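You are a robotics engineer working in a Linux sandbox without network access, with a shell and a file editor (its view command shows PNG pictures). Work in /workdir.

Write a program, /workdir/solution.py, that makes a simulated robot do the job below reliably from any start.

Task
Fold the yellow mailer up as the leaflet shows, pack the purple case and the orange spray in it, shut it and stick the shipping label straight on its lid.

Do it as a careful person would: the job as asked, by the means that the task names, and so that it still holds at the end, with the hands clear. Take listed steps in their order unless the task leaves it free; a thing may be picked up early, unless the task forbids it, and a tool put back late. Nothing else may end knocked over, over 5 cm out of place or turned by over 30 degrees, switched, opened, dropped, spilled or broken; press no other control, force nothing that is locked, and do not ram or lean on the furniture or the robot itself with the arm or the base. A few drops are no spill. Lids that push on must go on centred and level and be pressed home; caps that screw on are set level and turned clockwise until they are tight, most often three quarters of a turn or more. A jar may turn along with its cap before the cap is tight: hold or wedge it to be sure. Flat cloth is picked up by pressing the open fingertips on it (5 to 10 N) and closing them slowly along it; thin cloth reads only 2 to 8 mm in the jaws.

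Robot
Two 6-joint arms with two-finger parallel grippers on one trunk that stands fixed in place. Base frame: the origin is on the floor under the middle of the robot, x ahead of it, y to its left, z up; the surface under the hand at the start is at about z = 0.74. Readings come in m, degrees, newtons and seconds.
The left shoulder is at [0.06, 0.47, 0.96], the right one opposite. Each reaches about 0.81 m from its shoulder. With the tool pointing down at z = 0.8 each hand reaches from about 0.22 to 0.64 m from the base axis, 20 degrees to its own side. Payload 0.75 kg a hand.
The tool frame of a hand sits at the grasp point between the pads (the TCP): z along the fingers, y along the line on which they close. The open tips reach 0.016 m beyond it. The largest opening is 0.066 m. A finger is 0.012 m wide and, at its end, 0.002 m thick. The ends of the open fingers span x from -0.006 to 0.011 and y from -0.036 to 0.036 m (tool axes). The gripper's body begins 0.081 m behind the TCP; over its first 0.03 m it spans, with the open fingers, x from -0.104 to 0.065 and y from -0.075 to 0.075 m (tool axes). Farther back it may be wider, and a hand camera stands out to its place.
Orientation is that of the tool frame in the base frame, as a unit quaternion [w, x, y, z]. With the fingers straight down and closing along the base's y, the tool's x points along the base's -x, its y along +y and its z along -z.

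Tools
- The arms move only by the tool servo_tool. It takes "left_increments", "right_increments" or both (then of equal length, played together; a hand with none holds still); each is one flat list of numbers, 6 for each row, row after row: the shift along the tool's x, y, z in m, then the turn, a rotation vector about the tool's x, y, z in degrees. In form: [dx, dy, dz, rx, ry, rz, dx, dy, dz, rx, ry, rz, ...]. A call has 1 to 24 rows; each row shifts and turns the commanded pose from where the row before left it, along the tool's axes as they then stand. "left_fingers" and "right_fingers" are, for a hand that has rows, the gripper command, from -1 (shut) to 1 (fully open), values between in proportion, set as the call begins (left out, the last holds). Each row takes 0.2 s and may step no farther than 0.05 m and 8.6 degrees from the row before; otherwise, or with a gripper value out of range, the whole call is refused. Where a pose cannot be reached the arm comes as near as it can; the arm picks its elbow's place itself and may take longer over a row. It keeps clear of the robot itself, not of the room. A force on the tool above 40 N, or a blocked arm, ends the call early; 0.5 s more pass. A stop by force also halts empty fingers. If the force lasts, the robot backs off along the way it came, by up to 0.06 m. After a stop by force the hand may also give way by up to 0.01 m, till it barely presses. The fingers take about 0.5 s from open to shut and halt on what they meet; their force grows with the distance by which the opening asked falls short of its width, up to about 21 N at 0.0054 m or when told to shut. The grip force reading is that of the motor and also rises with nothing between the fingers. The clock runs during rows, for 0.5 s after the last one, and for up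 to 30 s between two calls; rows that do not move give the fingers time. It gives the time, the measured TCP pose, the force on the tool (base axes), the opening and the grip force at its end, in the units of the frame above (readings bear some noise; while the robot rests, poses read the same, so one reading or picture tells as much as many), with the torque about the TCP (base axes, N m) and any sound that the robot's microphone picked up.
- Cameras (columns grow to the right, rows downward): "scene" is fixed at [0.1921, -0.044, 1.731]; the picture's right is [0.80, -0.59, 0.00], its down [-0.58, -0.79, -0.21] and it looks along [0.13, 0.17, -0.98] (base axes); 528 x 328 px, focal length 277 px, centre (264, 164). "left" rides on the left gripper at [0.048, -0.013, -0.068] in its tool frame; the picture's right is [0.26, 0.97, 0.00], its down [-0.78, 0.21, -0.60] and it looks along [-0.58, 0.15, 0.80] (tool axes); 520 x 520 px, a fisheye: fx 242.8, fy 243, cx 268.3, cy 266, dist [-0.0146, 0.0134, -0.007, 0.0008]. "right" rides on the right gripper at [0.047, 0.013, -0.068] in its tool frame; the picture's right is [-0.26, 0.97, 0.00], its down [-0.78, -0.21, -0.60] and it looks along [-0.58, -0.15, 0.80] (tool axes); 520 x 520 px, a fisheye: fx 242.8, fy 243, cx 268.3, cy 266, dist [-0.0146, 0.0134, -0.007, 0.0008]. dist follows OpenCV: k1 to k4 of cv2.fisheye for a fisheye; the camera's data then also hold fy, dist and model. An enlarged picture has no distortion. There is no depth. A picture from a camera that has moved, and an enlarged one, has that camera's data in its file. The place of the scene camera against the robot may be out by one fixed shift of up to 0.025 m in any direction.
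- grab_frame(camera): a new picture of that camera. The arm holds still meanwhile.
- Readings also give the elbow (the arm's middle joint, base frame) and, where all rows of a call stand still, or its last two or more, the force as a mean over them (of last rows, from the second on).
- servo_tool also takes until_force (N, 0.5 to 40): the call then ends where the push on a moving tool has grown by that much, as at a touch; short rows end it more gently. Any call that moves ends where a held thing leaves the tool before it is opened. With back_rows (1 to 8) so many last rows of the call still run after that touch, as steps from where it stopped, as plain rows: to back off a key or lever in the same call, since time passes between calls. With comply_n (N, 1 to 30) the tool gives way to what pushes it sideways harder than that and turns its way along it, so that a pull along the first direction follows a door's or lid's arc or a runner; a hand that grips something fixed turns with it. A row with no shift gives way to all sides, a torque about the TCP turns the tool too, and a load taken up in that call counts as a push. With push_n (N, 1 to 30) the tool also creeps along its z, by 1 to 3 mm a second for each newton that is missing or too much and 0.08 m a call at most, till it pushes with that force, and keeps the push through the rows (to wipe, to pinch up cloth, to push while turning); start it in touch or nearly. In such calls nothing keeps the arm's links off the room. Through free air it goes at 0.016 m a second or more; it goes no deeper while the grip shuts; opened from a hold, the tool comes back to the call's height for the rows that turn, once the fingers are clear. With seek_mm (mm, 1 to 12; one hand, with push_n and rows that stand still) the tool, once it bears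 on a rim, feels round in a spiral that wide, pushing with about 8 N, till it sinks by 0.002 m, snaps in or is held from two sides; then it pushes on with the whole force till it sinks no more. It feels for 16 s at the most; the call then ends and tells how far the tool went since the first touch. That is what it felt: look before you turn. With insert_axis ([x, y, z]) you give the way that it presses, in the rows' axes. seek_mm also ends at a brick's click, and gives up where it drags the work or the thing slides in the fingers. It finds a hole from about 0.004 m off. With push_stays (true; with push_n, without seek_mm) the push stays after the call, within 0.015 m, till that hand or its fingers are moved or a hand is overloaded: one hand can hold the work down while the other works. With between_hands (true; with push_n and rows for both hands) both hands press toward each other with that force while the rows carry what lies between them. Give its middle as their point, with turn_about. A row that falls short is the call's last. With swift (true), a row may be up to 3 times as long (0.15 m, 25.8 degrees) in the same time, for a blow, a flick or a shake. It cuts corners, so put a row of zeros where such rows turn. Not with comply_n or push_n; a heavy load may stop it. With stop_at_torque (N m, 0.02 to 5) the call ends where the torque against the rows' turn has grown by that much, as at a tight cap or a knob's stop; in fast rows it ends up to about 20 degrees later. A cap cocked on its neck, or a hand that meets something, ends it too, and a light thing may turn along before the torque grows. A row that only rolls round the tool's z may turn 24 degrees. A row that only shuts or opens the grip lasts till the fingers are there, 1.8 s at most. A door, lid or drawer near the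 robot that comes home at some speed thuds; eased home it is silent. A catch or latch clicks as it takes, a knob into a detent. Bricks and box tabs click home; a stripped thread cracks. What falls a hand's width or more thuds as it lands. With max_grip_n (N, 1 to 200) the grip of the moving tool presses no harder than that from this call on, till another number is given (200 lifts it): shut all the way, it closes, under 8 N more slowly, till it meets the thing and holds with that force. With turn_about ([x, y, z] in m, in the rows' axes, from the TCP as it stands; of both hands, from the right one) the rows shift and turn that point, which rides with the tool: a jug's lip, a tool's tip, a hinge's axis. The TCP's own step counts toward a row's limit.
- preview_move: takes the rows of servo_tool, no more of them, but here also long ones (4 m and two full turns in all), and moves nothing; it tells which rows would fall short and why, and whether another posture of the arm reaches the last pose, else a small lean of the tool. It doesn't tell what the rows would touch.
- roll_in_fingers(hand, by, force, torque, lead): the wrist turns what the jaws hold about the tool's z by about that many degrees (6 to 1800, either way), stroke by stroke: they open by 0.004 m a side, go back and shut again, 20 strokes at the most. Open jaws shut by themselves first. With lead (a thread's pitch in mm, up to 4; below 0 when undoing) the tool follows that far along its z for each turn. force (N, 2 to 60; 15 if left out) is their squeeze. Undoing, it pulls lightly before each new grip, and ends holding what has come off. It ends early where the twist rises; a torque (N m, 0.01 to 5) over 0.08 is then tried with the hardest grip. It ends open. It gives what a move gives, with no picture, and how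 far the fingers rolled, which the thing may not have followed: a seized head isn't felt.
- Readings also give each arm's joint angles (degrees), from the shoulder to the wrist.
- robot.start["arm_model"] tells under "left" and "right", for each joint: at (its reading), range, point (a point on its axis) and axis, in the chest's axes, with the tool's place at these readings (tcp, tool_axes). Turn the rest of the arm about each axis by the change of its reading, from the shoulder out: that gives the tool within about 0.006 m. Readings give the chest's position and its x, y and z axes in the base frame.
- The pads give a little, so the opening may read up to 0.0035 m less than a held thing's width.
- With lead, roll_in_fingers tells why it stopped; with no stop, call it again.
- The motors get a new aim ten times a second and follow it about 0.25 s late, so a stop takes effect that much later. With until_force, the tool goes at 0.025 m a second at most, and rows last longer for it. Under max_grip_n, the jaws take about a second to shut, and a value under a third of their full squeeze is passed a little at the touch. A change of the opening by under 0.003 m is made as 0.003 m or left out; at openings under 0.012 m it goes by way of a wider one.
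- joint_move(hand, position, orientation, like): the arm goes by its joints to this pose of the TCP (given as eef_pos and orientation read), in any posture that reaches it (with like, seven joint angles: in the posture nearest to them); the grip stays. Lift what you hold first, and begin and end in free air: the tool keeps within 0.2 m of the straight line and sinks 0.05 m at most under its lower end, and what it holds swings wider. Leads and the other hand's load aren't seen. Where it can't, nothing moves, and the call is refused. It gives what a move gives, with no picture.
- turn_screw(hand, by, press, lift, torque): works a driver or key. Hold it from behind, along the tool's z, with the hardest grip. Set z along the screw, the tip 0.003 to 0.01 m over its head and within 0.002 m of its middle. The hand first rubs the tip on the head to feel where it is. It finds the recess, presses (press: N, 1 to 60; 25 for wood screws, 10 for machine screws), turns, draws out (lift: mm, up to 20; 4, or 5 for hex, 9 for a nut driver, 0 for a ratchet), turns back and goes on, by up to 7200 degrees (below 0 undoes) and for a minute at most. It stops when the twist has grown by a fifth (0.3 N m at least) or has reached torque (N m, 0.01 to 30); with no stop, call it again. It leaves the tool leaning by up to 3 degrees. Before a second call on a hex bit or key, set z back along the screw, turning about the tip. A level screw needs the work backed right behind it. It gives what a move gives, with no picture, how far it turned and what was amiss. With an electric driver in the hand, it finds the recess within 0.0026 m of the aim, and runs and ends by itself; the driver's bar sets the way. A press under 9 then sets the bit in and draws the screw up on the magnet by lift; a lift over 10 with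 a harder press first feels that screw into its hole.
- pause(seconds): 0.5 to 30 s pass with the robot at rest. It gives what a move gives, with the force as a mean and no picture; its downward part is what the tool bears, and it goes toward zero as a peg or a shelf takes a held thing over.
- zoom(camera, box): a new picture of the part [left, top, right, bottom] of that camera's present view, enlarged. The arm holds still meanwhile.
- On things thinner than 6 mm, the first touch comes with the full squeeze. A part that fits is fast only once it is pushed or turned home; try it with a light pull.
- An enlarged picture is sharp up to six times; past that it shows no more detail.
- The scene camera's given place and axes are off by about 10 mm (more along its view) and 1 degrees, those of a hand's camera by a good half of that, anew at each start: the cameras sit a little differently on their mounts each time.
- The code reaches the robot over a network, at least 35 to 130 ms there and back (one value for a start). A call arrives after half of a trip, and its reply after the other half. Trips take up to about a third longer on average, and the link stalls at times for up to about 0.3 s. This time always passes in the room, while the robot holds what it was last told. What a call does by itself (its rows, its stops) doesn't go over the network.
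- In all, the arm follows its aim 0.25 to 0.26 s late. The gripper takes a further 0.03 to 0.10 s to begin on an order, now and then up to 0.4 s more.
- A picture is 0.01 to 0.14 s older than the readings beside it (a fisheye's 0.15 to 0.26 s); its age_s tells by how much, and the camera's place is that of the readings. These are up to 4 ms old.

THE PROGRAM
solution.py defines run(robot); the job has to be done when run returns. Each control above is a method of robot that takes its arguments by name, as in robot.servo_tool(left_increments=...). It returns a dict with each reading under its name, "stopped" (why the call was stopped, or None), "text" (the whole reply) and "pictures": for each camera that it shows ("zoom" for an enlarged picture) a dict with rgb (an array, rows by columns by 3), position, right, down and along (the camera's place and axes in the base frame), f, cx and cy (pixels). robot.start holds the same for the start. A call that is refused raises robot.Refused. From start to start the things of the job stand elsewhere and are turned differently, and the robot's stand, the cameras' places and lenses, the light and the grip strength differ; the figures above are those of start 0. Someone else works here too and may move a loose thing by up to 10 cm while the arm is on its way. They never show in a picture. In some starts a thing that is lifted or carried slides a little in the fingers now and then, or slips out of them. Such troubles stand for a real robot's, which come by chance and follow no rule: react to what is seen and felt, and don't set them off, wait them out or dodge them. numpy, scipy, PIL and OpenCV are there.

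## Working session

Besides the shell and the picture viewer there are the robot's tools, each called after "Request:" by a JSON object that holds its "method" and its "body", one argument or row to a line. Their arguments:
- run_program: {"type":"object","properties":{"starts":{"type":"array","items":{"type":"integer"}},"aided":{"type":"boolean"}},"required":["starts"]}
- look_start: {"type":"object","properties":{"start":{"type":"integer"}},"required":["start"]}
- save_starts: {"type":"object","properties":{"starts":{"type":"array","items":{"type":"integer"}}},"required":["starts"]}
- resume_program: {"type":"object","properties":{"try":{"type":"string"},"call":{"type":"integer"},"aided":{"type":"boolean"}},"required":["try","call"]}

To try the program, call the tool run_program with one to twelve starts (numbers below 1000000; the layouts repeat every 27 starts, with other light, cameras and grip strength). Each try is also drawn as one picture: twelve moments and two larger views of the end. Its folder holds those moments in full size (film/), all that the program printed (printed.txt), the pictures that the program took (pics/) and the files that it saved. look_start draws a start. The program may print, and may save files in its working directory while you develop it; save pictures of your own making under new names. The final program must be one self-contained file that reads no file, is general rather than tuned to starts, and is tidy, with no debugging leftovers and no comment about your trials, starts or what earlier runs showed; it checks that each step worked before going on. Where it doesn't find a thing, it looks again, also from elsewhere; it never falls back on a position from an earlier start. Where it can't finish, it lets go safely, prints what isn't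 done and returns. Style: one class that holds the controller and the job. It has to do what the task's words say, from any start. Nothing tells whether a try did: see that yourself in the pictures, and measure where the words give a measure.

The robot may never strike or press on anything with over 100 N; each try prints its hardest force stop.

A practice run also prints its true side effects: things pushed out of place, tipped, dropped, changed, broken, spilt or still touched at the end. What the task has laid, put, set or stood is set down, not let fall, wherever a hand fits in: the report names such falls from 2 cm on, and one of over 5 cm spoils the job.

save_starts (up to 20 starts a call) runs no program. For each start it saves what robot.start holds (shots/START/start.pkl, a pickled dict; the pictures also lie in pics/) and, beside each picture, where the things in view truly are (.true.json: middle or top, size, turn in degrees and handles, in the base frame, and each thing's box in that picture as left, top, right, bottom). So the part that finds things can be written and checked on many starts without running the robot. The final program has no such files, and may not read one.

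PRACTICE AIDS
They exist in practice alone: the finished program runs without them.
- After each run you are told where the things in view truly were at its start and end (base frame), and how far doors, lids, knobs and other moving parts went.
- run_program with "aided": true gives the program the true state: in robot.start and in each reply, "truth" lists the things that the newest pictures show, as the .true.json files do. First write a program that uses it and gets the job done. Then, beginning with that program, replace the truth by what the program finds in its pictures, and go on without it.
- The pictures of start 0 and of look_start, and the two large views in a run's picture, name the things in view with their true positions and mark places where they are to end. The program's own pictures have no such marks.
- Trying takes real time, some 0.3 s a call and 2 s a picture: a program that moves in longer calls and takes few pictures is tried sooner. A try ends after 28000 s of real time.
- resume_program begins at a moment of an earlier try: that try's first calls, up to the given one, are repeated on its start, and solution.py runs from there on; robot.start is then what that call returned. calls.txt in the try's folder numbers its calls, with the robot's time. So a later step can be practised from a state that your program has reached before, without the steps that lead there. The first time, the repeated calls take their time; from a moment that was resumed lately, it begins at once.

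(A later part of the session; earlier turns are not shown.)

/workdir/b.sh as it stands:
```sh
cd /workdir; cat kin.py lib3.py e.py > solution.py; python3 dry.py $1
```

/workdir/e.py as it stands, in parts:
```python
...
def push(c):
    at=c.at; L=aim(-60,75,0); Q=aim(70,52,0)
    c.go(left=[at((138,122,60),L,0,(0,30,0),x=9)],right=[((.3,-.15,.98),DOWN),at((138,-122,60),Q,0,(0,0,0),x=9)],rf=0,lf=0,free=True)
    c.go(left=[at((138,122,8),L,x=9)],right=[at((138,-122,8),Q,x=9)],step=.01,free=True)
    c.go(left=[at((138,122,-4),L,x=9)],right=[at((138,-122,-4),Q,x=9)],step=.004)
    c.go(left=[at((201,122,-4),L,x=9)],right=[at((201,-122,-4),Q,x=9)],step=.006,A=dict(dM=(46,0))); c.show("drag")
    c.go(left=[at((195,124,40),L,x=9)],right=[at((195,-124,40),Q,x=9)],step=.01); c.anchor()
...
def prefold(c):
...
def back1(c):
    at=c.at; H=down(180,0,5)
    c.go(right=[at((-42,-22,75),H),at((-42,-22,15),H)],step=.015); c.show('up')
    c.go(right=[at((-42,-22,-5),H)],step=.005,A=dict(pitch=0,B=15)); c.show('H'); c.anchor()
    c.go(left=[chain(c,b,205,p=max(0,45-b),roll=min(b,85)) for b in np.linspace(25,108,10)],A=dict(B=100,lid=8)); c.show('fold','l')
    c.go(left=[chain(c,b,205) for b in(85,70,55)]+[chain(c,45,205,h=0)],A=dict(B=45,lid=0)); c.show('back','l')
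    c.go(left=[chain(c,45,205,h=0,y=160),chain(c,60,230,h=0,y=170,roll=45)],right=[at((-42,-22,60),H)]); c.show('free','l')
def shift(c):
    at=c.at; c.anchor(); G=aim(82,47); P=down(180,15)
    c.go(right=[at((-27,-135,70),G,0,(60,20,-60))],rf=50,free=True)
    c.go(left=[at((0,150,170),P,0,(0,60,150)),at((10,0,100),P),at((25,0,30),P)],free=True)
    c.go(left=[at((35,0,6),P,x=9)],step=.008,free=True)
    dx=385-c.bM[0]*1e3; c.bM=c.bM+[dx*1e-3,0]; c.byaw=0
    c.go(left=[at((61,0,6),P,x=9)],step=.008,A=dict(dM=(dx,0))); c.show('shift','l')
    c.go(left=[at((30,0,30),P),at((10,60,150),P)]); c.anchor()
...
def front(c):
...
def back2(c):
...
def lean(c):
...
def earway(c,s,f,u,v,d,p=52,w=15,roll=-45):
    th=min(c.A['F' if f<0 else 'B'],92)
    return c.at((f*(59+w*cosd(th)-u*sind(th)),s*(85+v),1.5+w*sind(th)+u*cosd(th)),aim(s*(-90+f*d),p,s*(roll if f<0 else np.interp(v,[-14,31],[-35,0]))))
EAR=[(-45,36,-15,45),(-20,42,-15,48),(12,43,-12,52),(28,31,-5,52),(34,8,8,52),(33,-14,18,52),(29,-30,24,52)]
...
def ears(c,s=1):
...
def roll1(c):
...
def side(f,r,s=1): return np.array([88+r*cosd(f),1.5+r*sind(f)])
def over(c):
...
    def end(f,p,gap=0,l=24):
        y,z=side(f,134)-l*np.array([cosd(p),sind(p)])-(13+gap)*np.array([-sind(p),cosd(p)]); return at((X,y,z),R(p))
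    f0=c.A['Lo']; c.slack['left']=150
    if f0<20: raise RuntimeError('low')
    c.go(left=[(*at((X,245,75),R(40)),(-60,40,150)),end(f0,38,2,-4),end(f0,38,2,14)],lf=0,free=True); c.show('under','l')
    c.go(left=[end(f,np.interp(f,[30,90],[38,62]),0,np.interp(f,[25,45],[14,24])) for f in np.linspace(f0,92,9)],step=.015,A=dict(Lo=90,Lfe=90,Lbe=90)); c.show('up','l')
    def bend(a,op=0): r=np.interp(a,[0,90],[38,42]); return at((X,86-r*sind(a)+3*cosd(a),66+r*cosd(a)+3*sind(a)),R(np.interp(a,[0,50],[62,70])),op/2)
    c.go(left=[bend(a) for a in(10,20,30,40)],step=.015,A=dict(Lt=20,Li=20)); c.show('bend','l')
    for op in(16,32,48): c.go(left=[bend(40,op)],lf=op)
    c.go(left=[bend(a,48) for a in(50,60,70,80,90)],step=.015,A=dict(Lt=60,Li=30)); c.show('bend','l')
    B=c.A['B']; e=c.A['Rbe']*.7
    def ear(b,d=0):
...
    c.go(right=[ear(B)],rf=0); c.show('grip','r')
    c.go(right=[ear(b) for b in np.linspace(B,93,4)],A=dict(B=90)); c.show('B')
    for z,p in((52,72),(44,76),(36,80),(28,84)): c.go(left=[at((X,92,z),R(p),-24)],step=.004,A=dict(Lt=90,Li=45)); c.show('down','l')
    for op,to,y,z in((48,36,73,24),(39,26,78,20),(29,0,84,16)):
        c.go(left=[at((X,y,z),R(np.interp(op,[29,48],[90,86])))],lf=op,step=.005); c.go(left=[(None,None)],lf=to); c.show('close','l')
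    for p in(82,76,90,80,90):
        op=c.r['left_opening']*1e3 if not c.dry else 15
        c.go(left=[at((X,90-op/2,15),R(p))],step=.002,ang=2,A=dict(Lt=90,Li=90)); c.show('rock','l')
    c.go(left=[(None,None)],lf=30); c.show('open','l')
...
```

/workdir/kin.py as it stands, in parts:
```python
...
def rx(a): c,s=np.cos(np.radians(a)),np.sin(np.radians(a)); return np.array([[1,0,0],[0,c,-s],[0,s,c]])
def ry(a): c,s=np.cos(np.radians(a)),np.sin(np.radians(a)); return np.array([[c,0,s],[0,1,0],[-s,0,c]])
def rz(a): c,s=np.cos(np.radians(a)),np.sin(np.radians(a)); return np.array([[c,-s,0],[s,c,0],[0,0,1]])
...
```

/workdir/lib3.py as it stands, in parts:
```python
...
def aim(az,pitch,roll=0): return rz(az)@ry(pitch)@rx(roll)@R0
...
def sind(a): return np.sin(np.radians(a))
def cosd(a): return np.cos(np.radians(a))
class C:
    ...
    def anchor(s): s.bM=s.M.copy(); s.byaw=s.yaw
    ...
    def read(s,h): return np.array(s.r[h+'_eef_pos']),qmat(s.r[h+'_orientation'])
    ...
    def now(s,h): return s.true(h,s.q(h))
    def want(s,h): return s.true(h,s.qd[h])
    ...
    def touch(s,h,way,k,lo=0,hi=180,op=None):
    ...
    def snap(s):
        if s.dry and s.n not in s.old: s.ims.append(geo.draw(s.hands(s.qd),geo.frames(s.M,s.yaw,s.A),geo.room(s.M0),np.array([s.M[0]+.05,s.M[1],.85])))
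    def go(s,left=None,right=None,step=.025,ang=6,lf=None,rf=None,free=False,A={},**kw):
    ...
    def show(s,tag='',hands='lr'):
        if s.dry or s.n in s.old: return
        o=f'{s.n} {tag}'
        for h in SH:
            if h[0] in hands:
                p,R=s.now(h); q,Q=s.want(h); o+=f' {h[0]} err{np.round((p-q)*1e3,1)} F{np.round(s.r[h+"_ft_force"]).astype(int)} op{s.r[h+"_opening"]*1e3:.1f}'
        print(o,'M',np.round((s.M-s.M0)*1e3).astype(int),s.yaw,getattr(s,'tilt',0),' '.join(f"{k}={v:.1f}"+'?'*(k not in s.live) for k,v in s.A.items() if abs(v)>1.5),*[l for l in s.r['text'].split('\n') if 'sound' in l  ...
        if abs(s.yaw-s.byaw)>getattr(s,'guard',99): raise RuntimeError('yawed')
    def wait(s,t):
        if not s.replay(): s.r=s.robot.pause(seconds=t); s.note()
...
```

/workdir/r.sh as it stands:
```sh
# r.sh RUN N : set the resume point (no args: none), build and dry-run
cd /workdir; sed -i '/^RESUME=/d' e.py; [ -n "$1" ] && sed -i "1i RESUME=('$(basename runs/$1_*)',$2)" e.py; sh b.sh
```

```bash
cd /workdir
python3 - <<'E'
s=open('e.py').read()
a=s.index("    for z,p in((52,72)"); 
s=s[:a]+'''    lock(c,1,X,R)
def lock(c,s,X,R):
    h='left' if s>0 else 'right'; n='L' if s>0 else 'R'; f=h[0]+'f'; stay={h:[(None,None)]}
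    P=lambda y,z,p,o=0: c.at((X,s*y,z),R(p),s*o)
    c.go(**{h:[P(92,z,p,-24) for z,p in((52,72),(44,76),(36,80),(28,84))]},step=.004,A={n+'t':90,n+'i':40}); c.show('down',h[0])
    for to,y,z,p in((33,73,23,87),(21,79,18,91),(0,82,14,92)):
        c.go(**{h:[P(y,z,p)]},step=.004); c.go(**stay,**{f:to})
        if to: c.go(**stay,**{f:to+3})
        c.show('close',h[0])
    for k in range(8):
        op=c.r[h+'_opening']*1e3 if not c.dry else 10
        c.go(**{h:[P(89.5-op/2,14,95 if k%2 else 82)]},step=.002,ang=2,A={n+'t':90,n+'i':90}); c.show('rock',h[0])
        if 'click' in c.r['text'] or c.dry and k and c.n>len(c.old): break
    c.go(**{h:[P(85,14,90)]},ang=2); c.show('locked')
def rears(c):
    at=c.at; c.anchor(); s=-1; h='right'; p,R=c.now('left'); p0,R0_=c.want('left')
    c.go(right=[(None,None)],rf=30); p,R=c.want('right')
    c.go(left=[(p0-[0,0,.011],None)],right=[(p-R[:,2]*.05,None)],step=.008); c.show('H'); c.anchor()
    for f in(1,-1):
        k='R'+('fe' if f<0 else 'be'); E=[(-30,40,-15,50)]+EAR[1:]; W=[earway(c,s,f,*e) for e in E]; W0=earway(c,s,f,-32,60,-15,55,w=60)
        c.go(right=[at((0,-170,100),aim(90,52,10)),W0,W[0]],step=.02,free='right',rf=0); c.touch(h,W,k,-40)
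        c.go(right=W[1:5],step=.008,A={k:80}); c.show(k,'r')
        c.go(right=W[5:],step=.008,A={k:135}); c.show(k,'r'); c.wait(8)
        c.go(right=[earway(c,s,f,34,0,15),earway(c,s,f,34,25,5),earway(c,s,f,40,60,0,w=60)],step=.012,A={k:82}); c.show(k,'r')
    c.go(left=[(p0,None)],step=.004); c.show('light')
def rover(c):
    at=c.at; c.anchor(); X=-4; R=lambda p:ry(-15)@aim(90,p,-90); c.slack['right']=-150; p0,R0_=c.want('left')
    piv=at((0,88,0),np.eye(3),x=0)[0]; Z=rz(c.byaw)
    def tilt(r): Q=Z@rx(-r)@Z.T; return (piv+Q@(p0-piv),Q@R0_)
    def end(f,p,gap=0,l=24,r=0):
        y,z=side(f,134)+176*np.array([cosd(r)-1,sind(r)])-l*np.array([cosd(p),sind(p)])-(13+gap)*np.array([-sind(p),cosd(p)]); return at((X,-y,z),R(p))
    T=24
    c.go(right=[at((-20,-200,150),aim(90,45,-30)),at((X,-260,170),aim(90,40,-50))],free=True)
    c.go(left=[tilt(r) for r in np.linspace(3,T,8)],A=dict(rollL=T)); c.show('tilt')
    c.go(right=[end(T,38,30*0+2,-14,T),end(T,38,2,16,T)],free=True,step=.015); c.show('under'); c.snap()
    rs=np.linspace(T,0,9)[1:]; fs=np.linspace(T,60,9)[1:]
    c.go(left=[tilt(r) for r in rs],right=[end(f,np.interp(f,[30,90],[38,62]),0,np.interp(f,[25,45],[16,24]),r) for f,r in zip(fs,rs)],step=.03,ang=8,A=dict(rollL=0,Ro=60)); c.show('level')
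    c.go(right=[end(f,np.interp(f,[30,90],[38,62])) for f in(68,76,84,92)],step=.015,A=dict(Ro=90,Rfe=90,Rbe=90)); c.show('up','r')
    def bend(a,op=0): r=np.interp(a,[0,90],[38,42]); return at((X,-(86-r*sind(a)+3*cosd(a)),66+r*cosd(a)+3*sind(a)),R(np.interp(a,[0,50],[62,70])),-op/2)
    c.go(right=[bend(a) for a in(10,20,30,40)],step=.015,A=dict(Rt=20,Ri=20)); c.show('bend','r')
    for op in(16,32,48): c.go(right=[bend(40,op)],rf=op)
    c.go(right=[bend(a,48) for a in(50,60,70,80,90)],step=.015,A=dict(Rt=60,Ri=20)); c.show('bend','r')
    lock(c,-1,X,R); c.snap()
def main(c):
    c.guard=6
    push(c); prefold(c); back1(c); shift(c); front(c); back2(c); lean(c); ears(c); roll1(c); over(c); rears(c); rover(c)
'''
open('e.py','w').write(s)
E
sh r.sh 051 116 | grep -v '[0-9]\]} | $' | cut -c1-200
```

```text
   touch Lbe -38(95,140) -6(104,137) 28(99,139) 50(99,139) 86(78,119) 122(78,120) 144(77,124)
117 J {'l': [-40, 30, 100, -9, 45, 147]} | l.f/Li=-1 l.f/Lfe=4 l.f/Lo=1 r.f/Rbe=-1 l.f/Lbe=4
119 J {'l': [-40, 32, 99, -6, 46, 144]} | l.f/Lfe=2 l.f/Lbe=1 l.f/Lo=-1 l.f/Lt=5
122 J {'l': [-41, 33, 98, -2, 49, 140]} | l.f/Lfe=2 l.f/Lbe=1 l.f/Lo=-1 l.f/Lt=3
124 J {'l': [-41, 34, 98, -1, 49, 139]} | l.cam/Lw=6
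125 J {'l': [-41, 34, 98, -1, 49, 139]} | l.f/Lfe=-1 l.f/Lbe=-1 l.f/Lo=-1 l.f/Lt=-1
126 J {'l': [-37, 31, 104, -13, 40, 152]} | l.cam/Lw=3
130 J {'l': [-40, 34, 100, -3, 45, 142], 'r': [36, 35, 101, 87, 33, -117]} | l.f/floor=-0 l.cam/lid=3 l.cam/Lw=1 l.f/board=3
131 J {'r': [34, 58, 58, 47, 60, -93]} dqr=15 | r.mount/Rw=4
   touch Rbe -22(104,137) -10(104,137) 26(104,139) 50(77,125) 86(78,119) 122(77,120) 144(76,123)
132 J {'r': [45, 45, 84, 52, 30, -59]} | r.f/Rbe=-1
133 J {'r': [51, 48, 79, 31, 20, -5]} | r.mount/Rw=-1 r.mount/lid=-1 r.mount/tuck=6
135 J {'r': [39, 36, 93, 53, 39, -88]} dqr=11 | 
136 J {'r': [55, 32, 114, 111, 16, -80]} dqr=20 | 
   touch Rfe -18(87,140) -8(87,140) 24(83,139) 50(77,126) 86(77,121) 120(77,124) 142(77,131)
137 J {'r': [46, 44, 87, 55, 39, -47]} | r.f/Rfe=-1
138 J {'r': [47, 53, 67, 46, 54, -47]} | r.f/Rbe=1 r.rail/Rw=2
144 J {'r': [34, 22, 118, 98, 36, -170]} | r.f/Ri=6
145 J {'l': [-40, 33, 100, -3, 47, 142], 'r': [44, 25, 108, 69, 23, -170]} | r.f/Ri=-1 l.cam/Lw=5 l.cam/lid=6
151 J {'r': [56, 41, 76, 0, 40, -124]} | r.f/Ro=-0 r.f/Rt=3 r.f/Rfe=4
152 J {'r': [60, 51, 61, -11, 57, -114]} | r.f/Rbe=6 l.rail/r rail=-1
154 J {'r': [60, 53, 59, -13, 61, -113]} | r.f/Rfe=3 r.f/Rbe=3 r.f/Ro=-0
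157 J {'r': [60, 56, 55, -14, 66, -112]} | r.f/Rfe=3 r.f/Rbe=4 r.f/Ro=-0 r.f/Rt=4
160 J {'r': [60, 56, 54, -15, 66, -111]} | r.f/Rfe=-1 r.f/Rbe=2 r.f/Ro=-1 r.f/Rt=-1
162 J {'r': [61, 58, 50, -16, 71, -111]} | l.rail/r rail=-3
```

```bash
cd /workdir; echo ------; cat e.py
```

```text
------
RESUME=('051_start0',116)
def push(c):
    at=c.at; L=aim(-60,75,0); Q=aim(70,52,0)
    c.go(left=[at((138,122,60),L,0,(0,30,0),x=9)],right=[((.3,-.15,.98),DOWN),at((138,-122,60),Q,0,(0,0,0),x=9)],rf=0,lf=0,free=True)
    c.go(left=[at((138,122,8),L,x=9)],right=[at((138,-122,8),Q,x=9)],step=.01,free=True)
    c.go(left=[at((138,122,-4),L,x=9)],right=[at((138,-122,-4),Q,x=9)],step=.004)
    c.go(left=[at((201,122,-4),L,x=9)],right=[at((201,-122,-4),Q,x=9)],step=.006,A=dict(dM=(46,0))); c.show("drag")
    c.go(left=[at((195,124,40),L,x=9)],right=[at((195,-124,40),Q,x=9)],step=.01); c.anchor()
def chain(c,a,r,x0=59,h=33,y=52,dx=0,p=0,az=-90,roll=None): return c.at((x0+dx+r*cosd(a),y,1.5+r*sind(a)),ry(-(a if roll is None else roll))@aim(az,p,-90),h)
def prefold(c):
    at=c.at; H=down(180,-3,5); W=aim(-70,40,-90)
    c.go(left=[at((285,100,50),W,33,(-60,40,0))],right=[at((-97,-22,70),H,0,(0,40,-110))],lf=66,free=True)
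    c.go(left=[at((285,90,8),W,33)],right=[at((-97,-22,14),H)],step=.015,free=True)
    c.go(left=[at((285,85,-5),W,33)],right=[at((-97,-22,-5),H)],step=.004); c.show()
    c.go(left=[at((285,59,-5),W,33)],step=.005); c.show('in','l')
    low=chain(c,8,338,-59,y=56,p=30,az=-80)
    c.go(left=[at((285,58,8),W,33),low,chain(c,20,326,-59,p=15)],step=.008,A=dict(pitch=11,F=11,B=8,lid=6)); c.show('lift','l')
    arc=lambda b: chain(c,b,322,-59,p=max(0,30-b)*1.5,roll=b+5)
    c.go(left=[arc(b) for b in np.linspace(30,80,8)],step=.025,A=dict(pitch=70,F=70,B=11,lid=8)); c.show('pre','l')
    c.wait(6); c.go(left=[arc(b) for b in(70,60,50,40)],step=.025,A=dict(pitch=38,F=38,B=2,lid=0)); c.show('pre','l')
    c.go(right=[at((-100,-22,40),H),at((-110,-60,110),H)]); c.show('up','l')
    c.go(left=[arc(b) for b in(30,20)]+[chain(c,10,326,-59,y=56,p=30,az=-80)],step=.025,A=dict(pitch=9)); c.show('pre','l')
def back1(c):
    at=c.at; H=down(180,0,5)
    c.go(right=[at((-42,-22,75),H),at((-42,-22,15),H)],step=.015); c.show('up')
    c.go(right=[at((-42,-22,-5),H)],step=.005,A=dict(pitch=0,B=15)); c.show('H'); c.anchor()
    c.go(left=[chain(c,b,205,p=max(0,45-b),roll=min(b,85)) for b in np.linspace(25,108,10)],A=dict(B=100,lid=8)); c.show('fold','l')
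    c.go(left=[chain(c,b,205) for b in(85,70,55)]+[chain(c,45,205,h=0)],A=dict(B=45,lid=0)); c.show('back','l')
    c.go(left=[chain(c,45,205,h=0,y=160),chain(c,60,230,h=0,y=170,roll=45)],right=[at((-42,-22,60),H)]); c.show('free','l')
def shift(c):
    at=c.at; c.anchor(); G=aim(82,47); P=down(180,15)
    c.go(right=[at((-27,-135,70),G,0,(60,20,-60))],rf=50,free=True)
    c.go(left=[at((0,150,170),P,0,(0,60,150)),at((10,0,100),P),at((25,0,30),P)],free=True)
    c.go(left=[at((35,0,6),P,x=9)],step=.008,free=True)
    dx=385-c.bM[0]*1e3; c.bM=c.bM+[dx*1e-3,0]; c.byaw=0
    c.go(left=[at((61,0,6),P,x=9)],step=.008,A=dict(dM=(dx,0))); c.show('shift','l')
    c.go(left=[at((30,0,30),P),at((10,60,150),P)]); c.anchor()
def press(c,way,f,y,A):
    for k in range(10):
        p,R=c.now('left'); x,_,z=rz(-c.byaw)@(p+R@[.0035,y*1e-3,0]-[*c.bM,.748])*1e3
        a=np.degrees(np.arctan2(z-1.5,f*x-59))+(3 if f<0 else 5)
        if not c.dry and c.n not in c.old: print('  ang',round(a,1),'r',round(np.hypot(z-1.5,f*x-59)))
        if a>156: break
        c.go(left=[way(min(a+14,168))],step=.004,A=A); c.wait(2); c.show('press','l')
    c.wait(10); c.show('held','l')
def front(c):
    at=c.at; c.anchor(); G=aim(84,48); op=66; f0=c.A['F']; R=down(77,20)
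    def pad(f,gap=0):
        l=np.interp(f,[f0-8,75],[28,12]); r=51
        if f<110: x,z=-59-63.2*cosd(f)-4-gap+l*sind(20),1.5+63.2*sind(f)-l*cosd(20)
        else: x,z=-59-r*cosd(f)-2.5*sind(f),1.5+r*sind(f)-2.5*cosd(f)
        return at((x,-30,z),R,op/2)
    c.go(right=[at((27,-122,25),G)],left=[(*at((-110,40,130),down(77,15),op/2),(0,50,-160))],rf=40,lf=op,free=True,ang=8)
    c.go(right=[at((27,-122,-12),G)],left=[at((-128,-35,60),down(77,15),op/2),pad(f0-8,2)],step=.01,free='left'); c.show('H')
    c.go(left=[pad(f) for f in np.linspace(f0-6,70,9)],step=.008,A=dict(F=70)); c.show('fold','l')
    c.go(left=[pad(f) for f in np.linspace(77,108,6)],A=dict(F=108)); c.show('fold','l')
    c.go(left=[pad(f) for f in np.linspace(114,150,6)],A=dict(F=142)); c.show('fold','l')
    press(c,pad,-1,op/2,dict(F=157,Lfe=-50,Rfe=-50))
    c.go(left=[pad(f) for f in(155,140,125,110,95,85,78)],A=dict(F=92,Lfe=-27,Rfe=-27)); c.show('back','l')
    c.go(left=[at((-85,-35,110),down(77,15),op/2)]); c.show('free','l')
def back2(c):
    at=c.at; G=aim(82,47)
    def arc(b,gap=0,y=0):
        k=[40,65,85,110,125,140]; r,az,p,d,Y=[np.interp(b,k,v) for v in([192,188,170,130,100,54],[-82,-108,-122,-122,-118,-108],[8,4,8,28,44,66],[15,8,5,4.5,4.5,4.5],[56,52,46,35,25,15])]; d+=gap
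        return at((59+r*cosd(b)+d*sind(b),y or Y,1.5+r*sind(b)-d*cosd(b)),aim(az,p,np.interp(b,[65,105],[-50,-90])))
    c.go(right=[at((27,-122,25),G),at((-27,-135,25),G)],left=[(*at((0,150,190),down(-90)),(0,50,20)),(*arc(40,10,190),None),arc(38,15,110)],free=True,lf=0,rf=50,ang=8)
    c.go(right=[at((-27,-135,-12),G)],left=[arc(38,15)],step=.01,free='left'); c.show('H'); c.anchor()
    c.go(left=[arc(b) for b in np.linspace(40,80,6)],A=dict(B=78)); c.show('fold','l')
    c.go(left=[arc(b) for b in np.linspace(85,125,9)],A=dict(B=120)); c.show('fold','l')
    c.go(left=[arc(b) for b in np.linspace(129,150,6)],A=dict(B=142)); c.show('fold','l')
    press(c,arc,1,0,dict(B=155,lid=-6,Lbe=-40,Rbe=-40))
    def off(b):
        az,p,y,r=[np.interp(b,[90,120,145],v) for v in([-128,-120,-108],[22,40,66],[56,35,15],[80,70,54])]
        return at((59+r*cosd(b)+4.5*sind(b),y,1.5+r*sind(b)-4.5*cosd(b)),aim(az,p,-90))
    c.go(left=[off(b) for b in np.linspace(155,95,7)],A=dict(B=96,lid=0,Lbe=-27,Rbe=-27)); c.show('back','l')
    c.go(left=[off(78),at((110,110,120),aim(-120,25,-70)),at((100,170,170),aim(-100,20,-40))],A=dict(B=92)); c.show('free','l')
def lean(c):
    at=c.at; c.anchor(); B,L=c.A['B'],c.A['lid']
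    def tuck(l,y=50):
        b=np.interp(l,[-75,-25,L],[94,97,B]); t=max(0,-l*.2); return at(c.on('tuck',(264,y,0),B=b,lid=l,tuck=t),ry(-(b+l+t))@aim(-90,0,-90))
    c.go(left=[tuck(L,150),tuck(L)],lf=44,free=True); c.show('at','l'); c.go(left=[tuck(L)],lf=0)
    c.go(left=[tuck(l) for l in np.linspace(-8,-35,4)],A=dict(B=96,lid=-35,tuck=7)); c.show('lean','l')
    c.go(left=[tuck(l) for l in np.linspace(-43,-75,5)],A=dict(B=94,lid=-75,tuck=15)); c.show('lean','l'); c.wait(4)
    c.go(left=[tuck(l) for l in np.linspace(-68,-38,4)],A=dict(B=92,lid=-38,tuck=0)); c.show('back','l'); c.go(left=[tuck(-38)],lf=44)
    c.go(left=[tuck(-38,150),(*at((110,190,120),aim(-100,45)),None)]); c.show('free','l'); c.pic('scene',BOX)
def earway(c,s,f,u,v,d,p=52,w=15,roll=-45):
    th=min(c.A['F' if f<0 else 'B'],92)
    return c.at((f*(59+w*cosd(th)-u*sind(th)),s*(85+v),1.5+w*sind(th)+u*cosd(th)),aim(s*(-90+f*d),p,s*(roll if f<0 else np.interp(v,[-14,31],[-35,0]))))
EAR=[(-45,36,-15,45),(-20,42,-15,48),(12,43,-12,52),(28,31,-5,52),(34,8,8,52),(33,-14,18,52),(29,-30,24,52)]
def fork(c,s,f,u,v,w=22,op=26,p=45):
    "the pad of the pushing finger: u inward from the wall, v outward from the ear's crease"
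    R=aim(s*(-90+f*3),p); return c.at((f*(59-u),s*(85+v),w),R,op/2*np.sign(R[0,1]*-f))
FORK=[(20,9),(20,-6),(25,-16),(26,-36)]
def ears(c,s=1):
    at=c.at; c.anchor(); h='left' if s>0 else 'right'; n='L' if s>0 else 'R'
    f=1; k=n+'be'; W=[earway(c,s,f,*e) for e in EAR]; W0=earway(c,s,f,-48,70,-15,45,w=45)
    c.go(**{h:[W0,W[0]]},step=.015,free=True,lf=0); c.touch(h,W,k,-40)
    c.go(**{h:W[1:5]},step=.008,A={k:80}); c.show(k,h[0])
    c.go(**{h:W[5:]},step=.008,A={k:135}); c.show(k,h[0]); c.wait(8)
    c.go(**{h:[earway(c,s,f,34,0,15),earway(c,s,f,34,25,5),earway(c,s,f,40,70,0,w=45)]},step=.012,A={k:80}); c.show(k,h[0])
    f=-1; k=n+'fe'; W=[earway(c,s,f,*e) for e in EAR]; W0=earway(c,s,f,-48,70,-15,45,w=45)
    c.go(left=[at((-30,185,60),aim(-90,52,-45)),at((-100,180,50),aim(-80,52,-45))],free=True)
    c.go(**{h:[W0,W[0]]},step=.015,free=True,lf=0)
    c.go(**{h:W[1:5]},step=.008,A={k:80}); c.show(k,h[0])
    c.go(**{h:[fork(c,s,f,32,9,op=0)]},step=.008); c.go(**{h:[fork(c,s,f,32,9)]},lf=26,step=.004); W=[fork(c,s,f,*e) for e in FORK]
    c.go(**{h:W},step=.008,A={k:148}); c.show(k,h[0]); c.wait(8)
    c.go(**{h:[W[-2],fork(c,s,f,24,15),fork(c,s,f,24,60,50)]},step=.012,A={k:88}); c.show(k,h[0])
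def roll1(c):
    at=c.at; c.anchor(); H=aim(-90,55); F=min(92,c.A['F']); e=0
    def ear(r,d=0,p=32):
        R=rx(-r)@ry(F-90)@aim(90+e*.6,p-r*.25); return at(c.on('Rfe',(-92,-115,0),rollL=r,Rfe=e)-R[:,2]*d,R)
    c.go(left=[at((-12,160,80),H),at((-12,141,20),H)],lf=30,free=True)
    c.go(left=[at((-12,141,-2),H)],step=.005); c.show('H')
    c.go(right=[at((-27,-150,50),aim(82,47)),at((-40,-180,95),aim(85,40)),ear(0,45),ear(0)],rf=66,free=True); c.show('at','r')
    c.go(right=[ear(0)],rf=0,A=dict(Rfe=0)); c.show('grip','r')
    c.go(right=[ear(r) for r in np.linspace(5,52,10)],A=dict(rollL=52,Lo=52)); c.show('roll'); c.wait(6)
    c.go(right=[ear(r) for r in np.linspace(47,30,4)],A=dict(rollL=30,Lo=30)); c.show('back')
    c.go(left=[at((-12,175,50),H),at((-12,250,100),H)]); c.show('free','l')
    c.go(right=[ear(r) for r in np.linspace(25,0,6)],A=dict(rollL=0,Lo=26)); c.show('back')
    c.go(right=[ear(0)],rf=30); G=aim(86,60); c.anchor()
    c.go(right=[ear(0,45),at((-30,-150,110),aim(85,45)),at((-12,-70,90),G)],free=True); c.go(right=[at((-12,-61,22),G)],rf=16,free=True)
    c.go(right=[at((-12,-61,-4),G)],step=.005); c.show('H')
def side(f,r,s=1): return np.array([88+r*cosd(f),1.5+r*sind(f)])
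def over(c):
    at=c.at; c.anchor(); X=-4; R=lambda p:aim(-90,p,90)
    def end(f,p,gap=0,l=24):
        y,z=side(f,134)-l*np.array([cosd(p),sind(p)])-(13+gap)*np.array([-sind(p),cosd(p)]); return at((X,y,z),R(p))
    f0=c.A['Lo']; c.slack['left']=150
    if f0<20: raise RuntimeError('low')
    c.go(left=[(*at((X,245,75),R(40)),(-60,40,150)),end(f0,38,2,-4),end(f0,38,2,14)],lf=0,free=True); c.show('under','l')
    c.go(left=[end(f,np.interp(f,[30,90],[38,62]),0,np.interp(f,[25,45],[14,24])) for f in np.linspace(f0,92,9)],step=.015,A=dict(Lo=90,Lfe=90,Lbe=90)); c.show('up','l')
    def bend(a,op=0): r=np.interp(a,[0,90],[38,42]); return at((X,86-r*sind(a)+3*cosd(a),66+r*cosd(a)+3*sind(a)),R(np.interp(a,[0,50],[62,70])),op/2)
    c.go(left=[bend(a) for a in(10,20,30,40)],step=.015,A=dict(Lt=20,Li=20)); c.show('bend','l')
    for op in(16,32,48): c.go(left=[bend(40,op)],lf=op)
    c.go(left=[bend(a,48) for a in(50,60,70,80,90)],step=.015,A=dict(Lt=60,Li=30)); c.show('bend','l')
    B=c.A['B']; e=c.A['Rbe']*.7
    def ear(b,d=0):
        Q=ry(90-b)@aim(90+e*.5,40); return at(c.on('Rbe',(95,-112,0),B=b,Rbe=e)-Q[:,2]*d,Q)
    c.go(right=[at((-12,-70,90),aim(86,60)),at((0,-150,110),aim(85,45))],free=True); c.go(right=[ear(B,55),ear(B)],rf=40,free=True); c.show('at','r')
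    c.go(right=[ear(B)],rf=0); c.show('grip','r')
    c.go(right=[ear(b) for b in np.linspace(B,93,4)],A=dict(B=90)); c.show('B')
    lock(c,1,X,R)
def lock(c,s,X,R):
    h='left' if s>0 else 'right'; n='L' if s>0 else 'R'; f=h[0]+'f'; stay={h:[(None,None)]}
    P=lambda y,z,p,o=0: c.at((X,s*y,z),R(p),s*o)
    c.go(**{h:[P(92,z,p,-24) for z,p in((52,72),(44,76),(36,80),(28,84))]},step=.004,A={n+'t':90,n+'i':40}); c.show('down',h[0])
    for to,y,z,p in((33,73,23,87),(21,79,18,91),(0,82,14,92)):
        c.go(**{h:[P(y,z,p)]},step=.004); c.go(**stay,**{f:to})
        if to: c.go(**stay,**{f:to+3})
        c.show('close',h[0])
    for k in range(8):
        op=c.r[h+'_opening']*1e3 if not c.dry else 10
        c.go(**{h:[P(89.5-op/2,14,95 if k%2 else 82)]},step=.002,ang=2,A={n+'t':90,n+'i':90}); c.show('rock',h[0])
        if 'click' in c.r['text'] or c.dry and k and c.n>len(c.old): break
    c.go(**{h:[P(85,14,90)]},ang=2); c.show('locked')
def rears(c):
    at=c.at; c.anchor(); s=-1; h='right'; p,R=c.now('left'); p0,R0_=c.want('left')
    c.go(right=[(None,None)],rf=30); p,R=c.want('right')
    c.go(left=[(p0-[0,0,.011],None)],right=[(p-R[:,2]*.05,None)],step=.008); c.show('H'); c.anchor()
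    for f in(1,-1):
        k='R'+('fe' if f<0 else 'be'); E=[(-30,40,-15,50)]+EAR[1:]; W=[earway(c,s,f,*e) for e in E]; W0=earway(c,s,f,-32,60,-15,55,w=60)
        c.go(right=[at((0,-170,100),aim(90,52,10)),W0,W[0]],step=.02,free='right',rf=0); c.touch(h,W,k,-40)
        c.go(right=W[1:5],step=.008,A={k:80}); c.show(k,'r')
        c.go(right=W[5:],step=.008,A={k:135}); c.show(k,'r'); c.wait(8)
        c.go(right=[earway(c,s,f,34,0,15),earway(c,s,f,34,25,5),earway(c,s,f,40,60,0,w=60)],step=.012,A={k:82}); c.show(k,'r')
    c.go(left=[(p0,None)],step=.004); c.show('light')
def rover(c):
    at=c.at; c.anchor(); X=-4; R=lambda p:ry(-15)@aim(90,p,-90); c.slack['right']=-150; p0,R0_=c.want('left')
    piv=at((0,88,0),np.eye(3),x=0)[0]; Z=rz(c.byaw)
    def tilt(r): Q=Z@rx(-r)@Z.T; return (piv+Q@(p0-piv),Q@R0_)
    def end(f,p,gap=0,l=24,r=0):
        y,z=side(f,134)+176*np.array([cosd(r)-1,sind(r)])-l*np.array([cosd(p),sind(p)])-(13+gap)*np.array([-sind(p),cosd(p)]); return at((X,-y,z),R(p))
    T=24
    c.go(right=[at((-20,-200,150),aim(90,45,-30)),at((X,-260,170),aim(90,40,-50))],free=True)
    c.go(left=[tilt(r) for r in np.linspace(3,T,8)],A=dict(rollL=T)); c.show('tilt')
    c.go(right=[end(T,38,30*0+2,-14,T),end(T,38,2,16,T)],free=True,step=.015); c.show('under'); c.snap()
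    rs=np.linspace(T,0,9)[1:]; fs=np.linspace(T,60,9)[1:]
    c.go(left=[tilt(r) for r in rs],right=[end(f,np.interp(f,[30,90],[38,62]),0,np.interp(f,[25,45],[16,24]),r) for f,r in zip(fs,rs)],step=.03,ang=8,A=dict(rollL=0,Ro=60)); c.show('level')
    c.go(right=[end(f,np.interp(f,[30,90],[38,62])) for f in(68,76,84,92)],step=.015,A=dict(Ro=90,Rfe=90,Rbe=90)); c.show('up','r')
    def bend(a,op=0): r=np.interp(a,[0,90],[38,42]); return at((X,-(86-r*sind(a)+3*cosd(a)),66+r*cosd(a)+3*sind(a)),R(np.interp(a,[0,50],[62,70])),-op/2)
    c.go(right=[bend(a) for a in(10,20,30,40)],step=.015,A=dict(Rt=20,Ri=20)); c.show('bend','r')
    for op in(16,32,48): c.go(right=[bend(40,op)],rf=op)
    c.go(right=[bend(a,48) for a in(50,60,70,80,90)],step=.015,A=dict(Rt=60,Ri=20)); c.show('bend','r')
    lock(c,-1,X,R); c.snap()
def main(c):
    c.guard=6
    push(c); prefold(c); back1(c); shift(c); front(c); back2(c); lean(c); ears(c); roll1(c); over(c); rears(c); rover(c)
```

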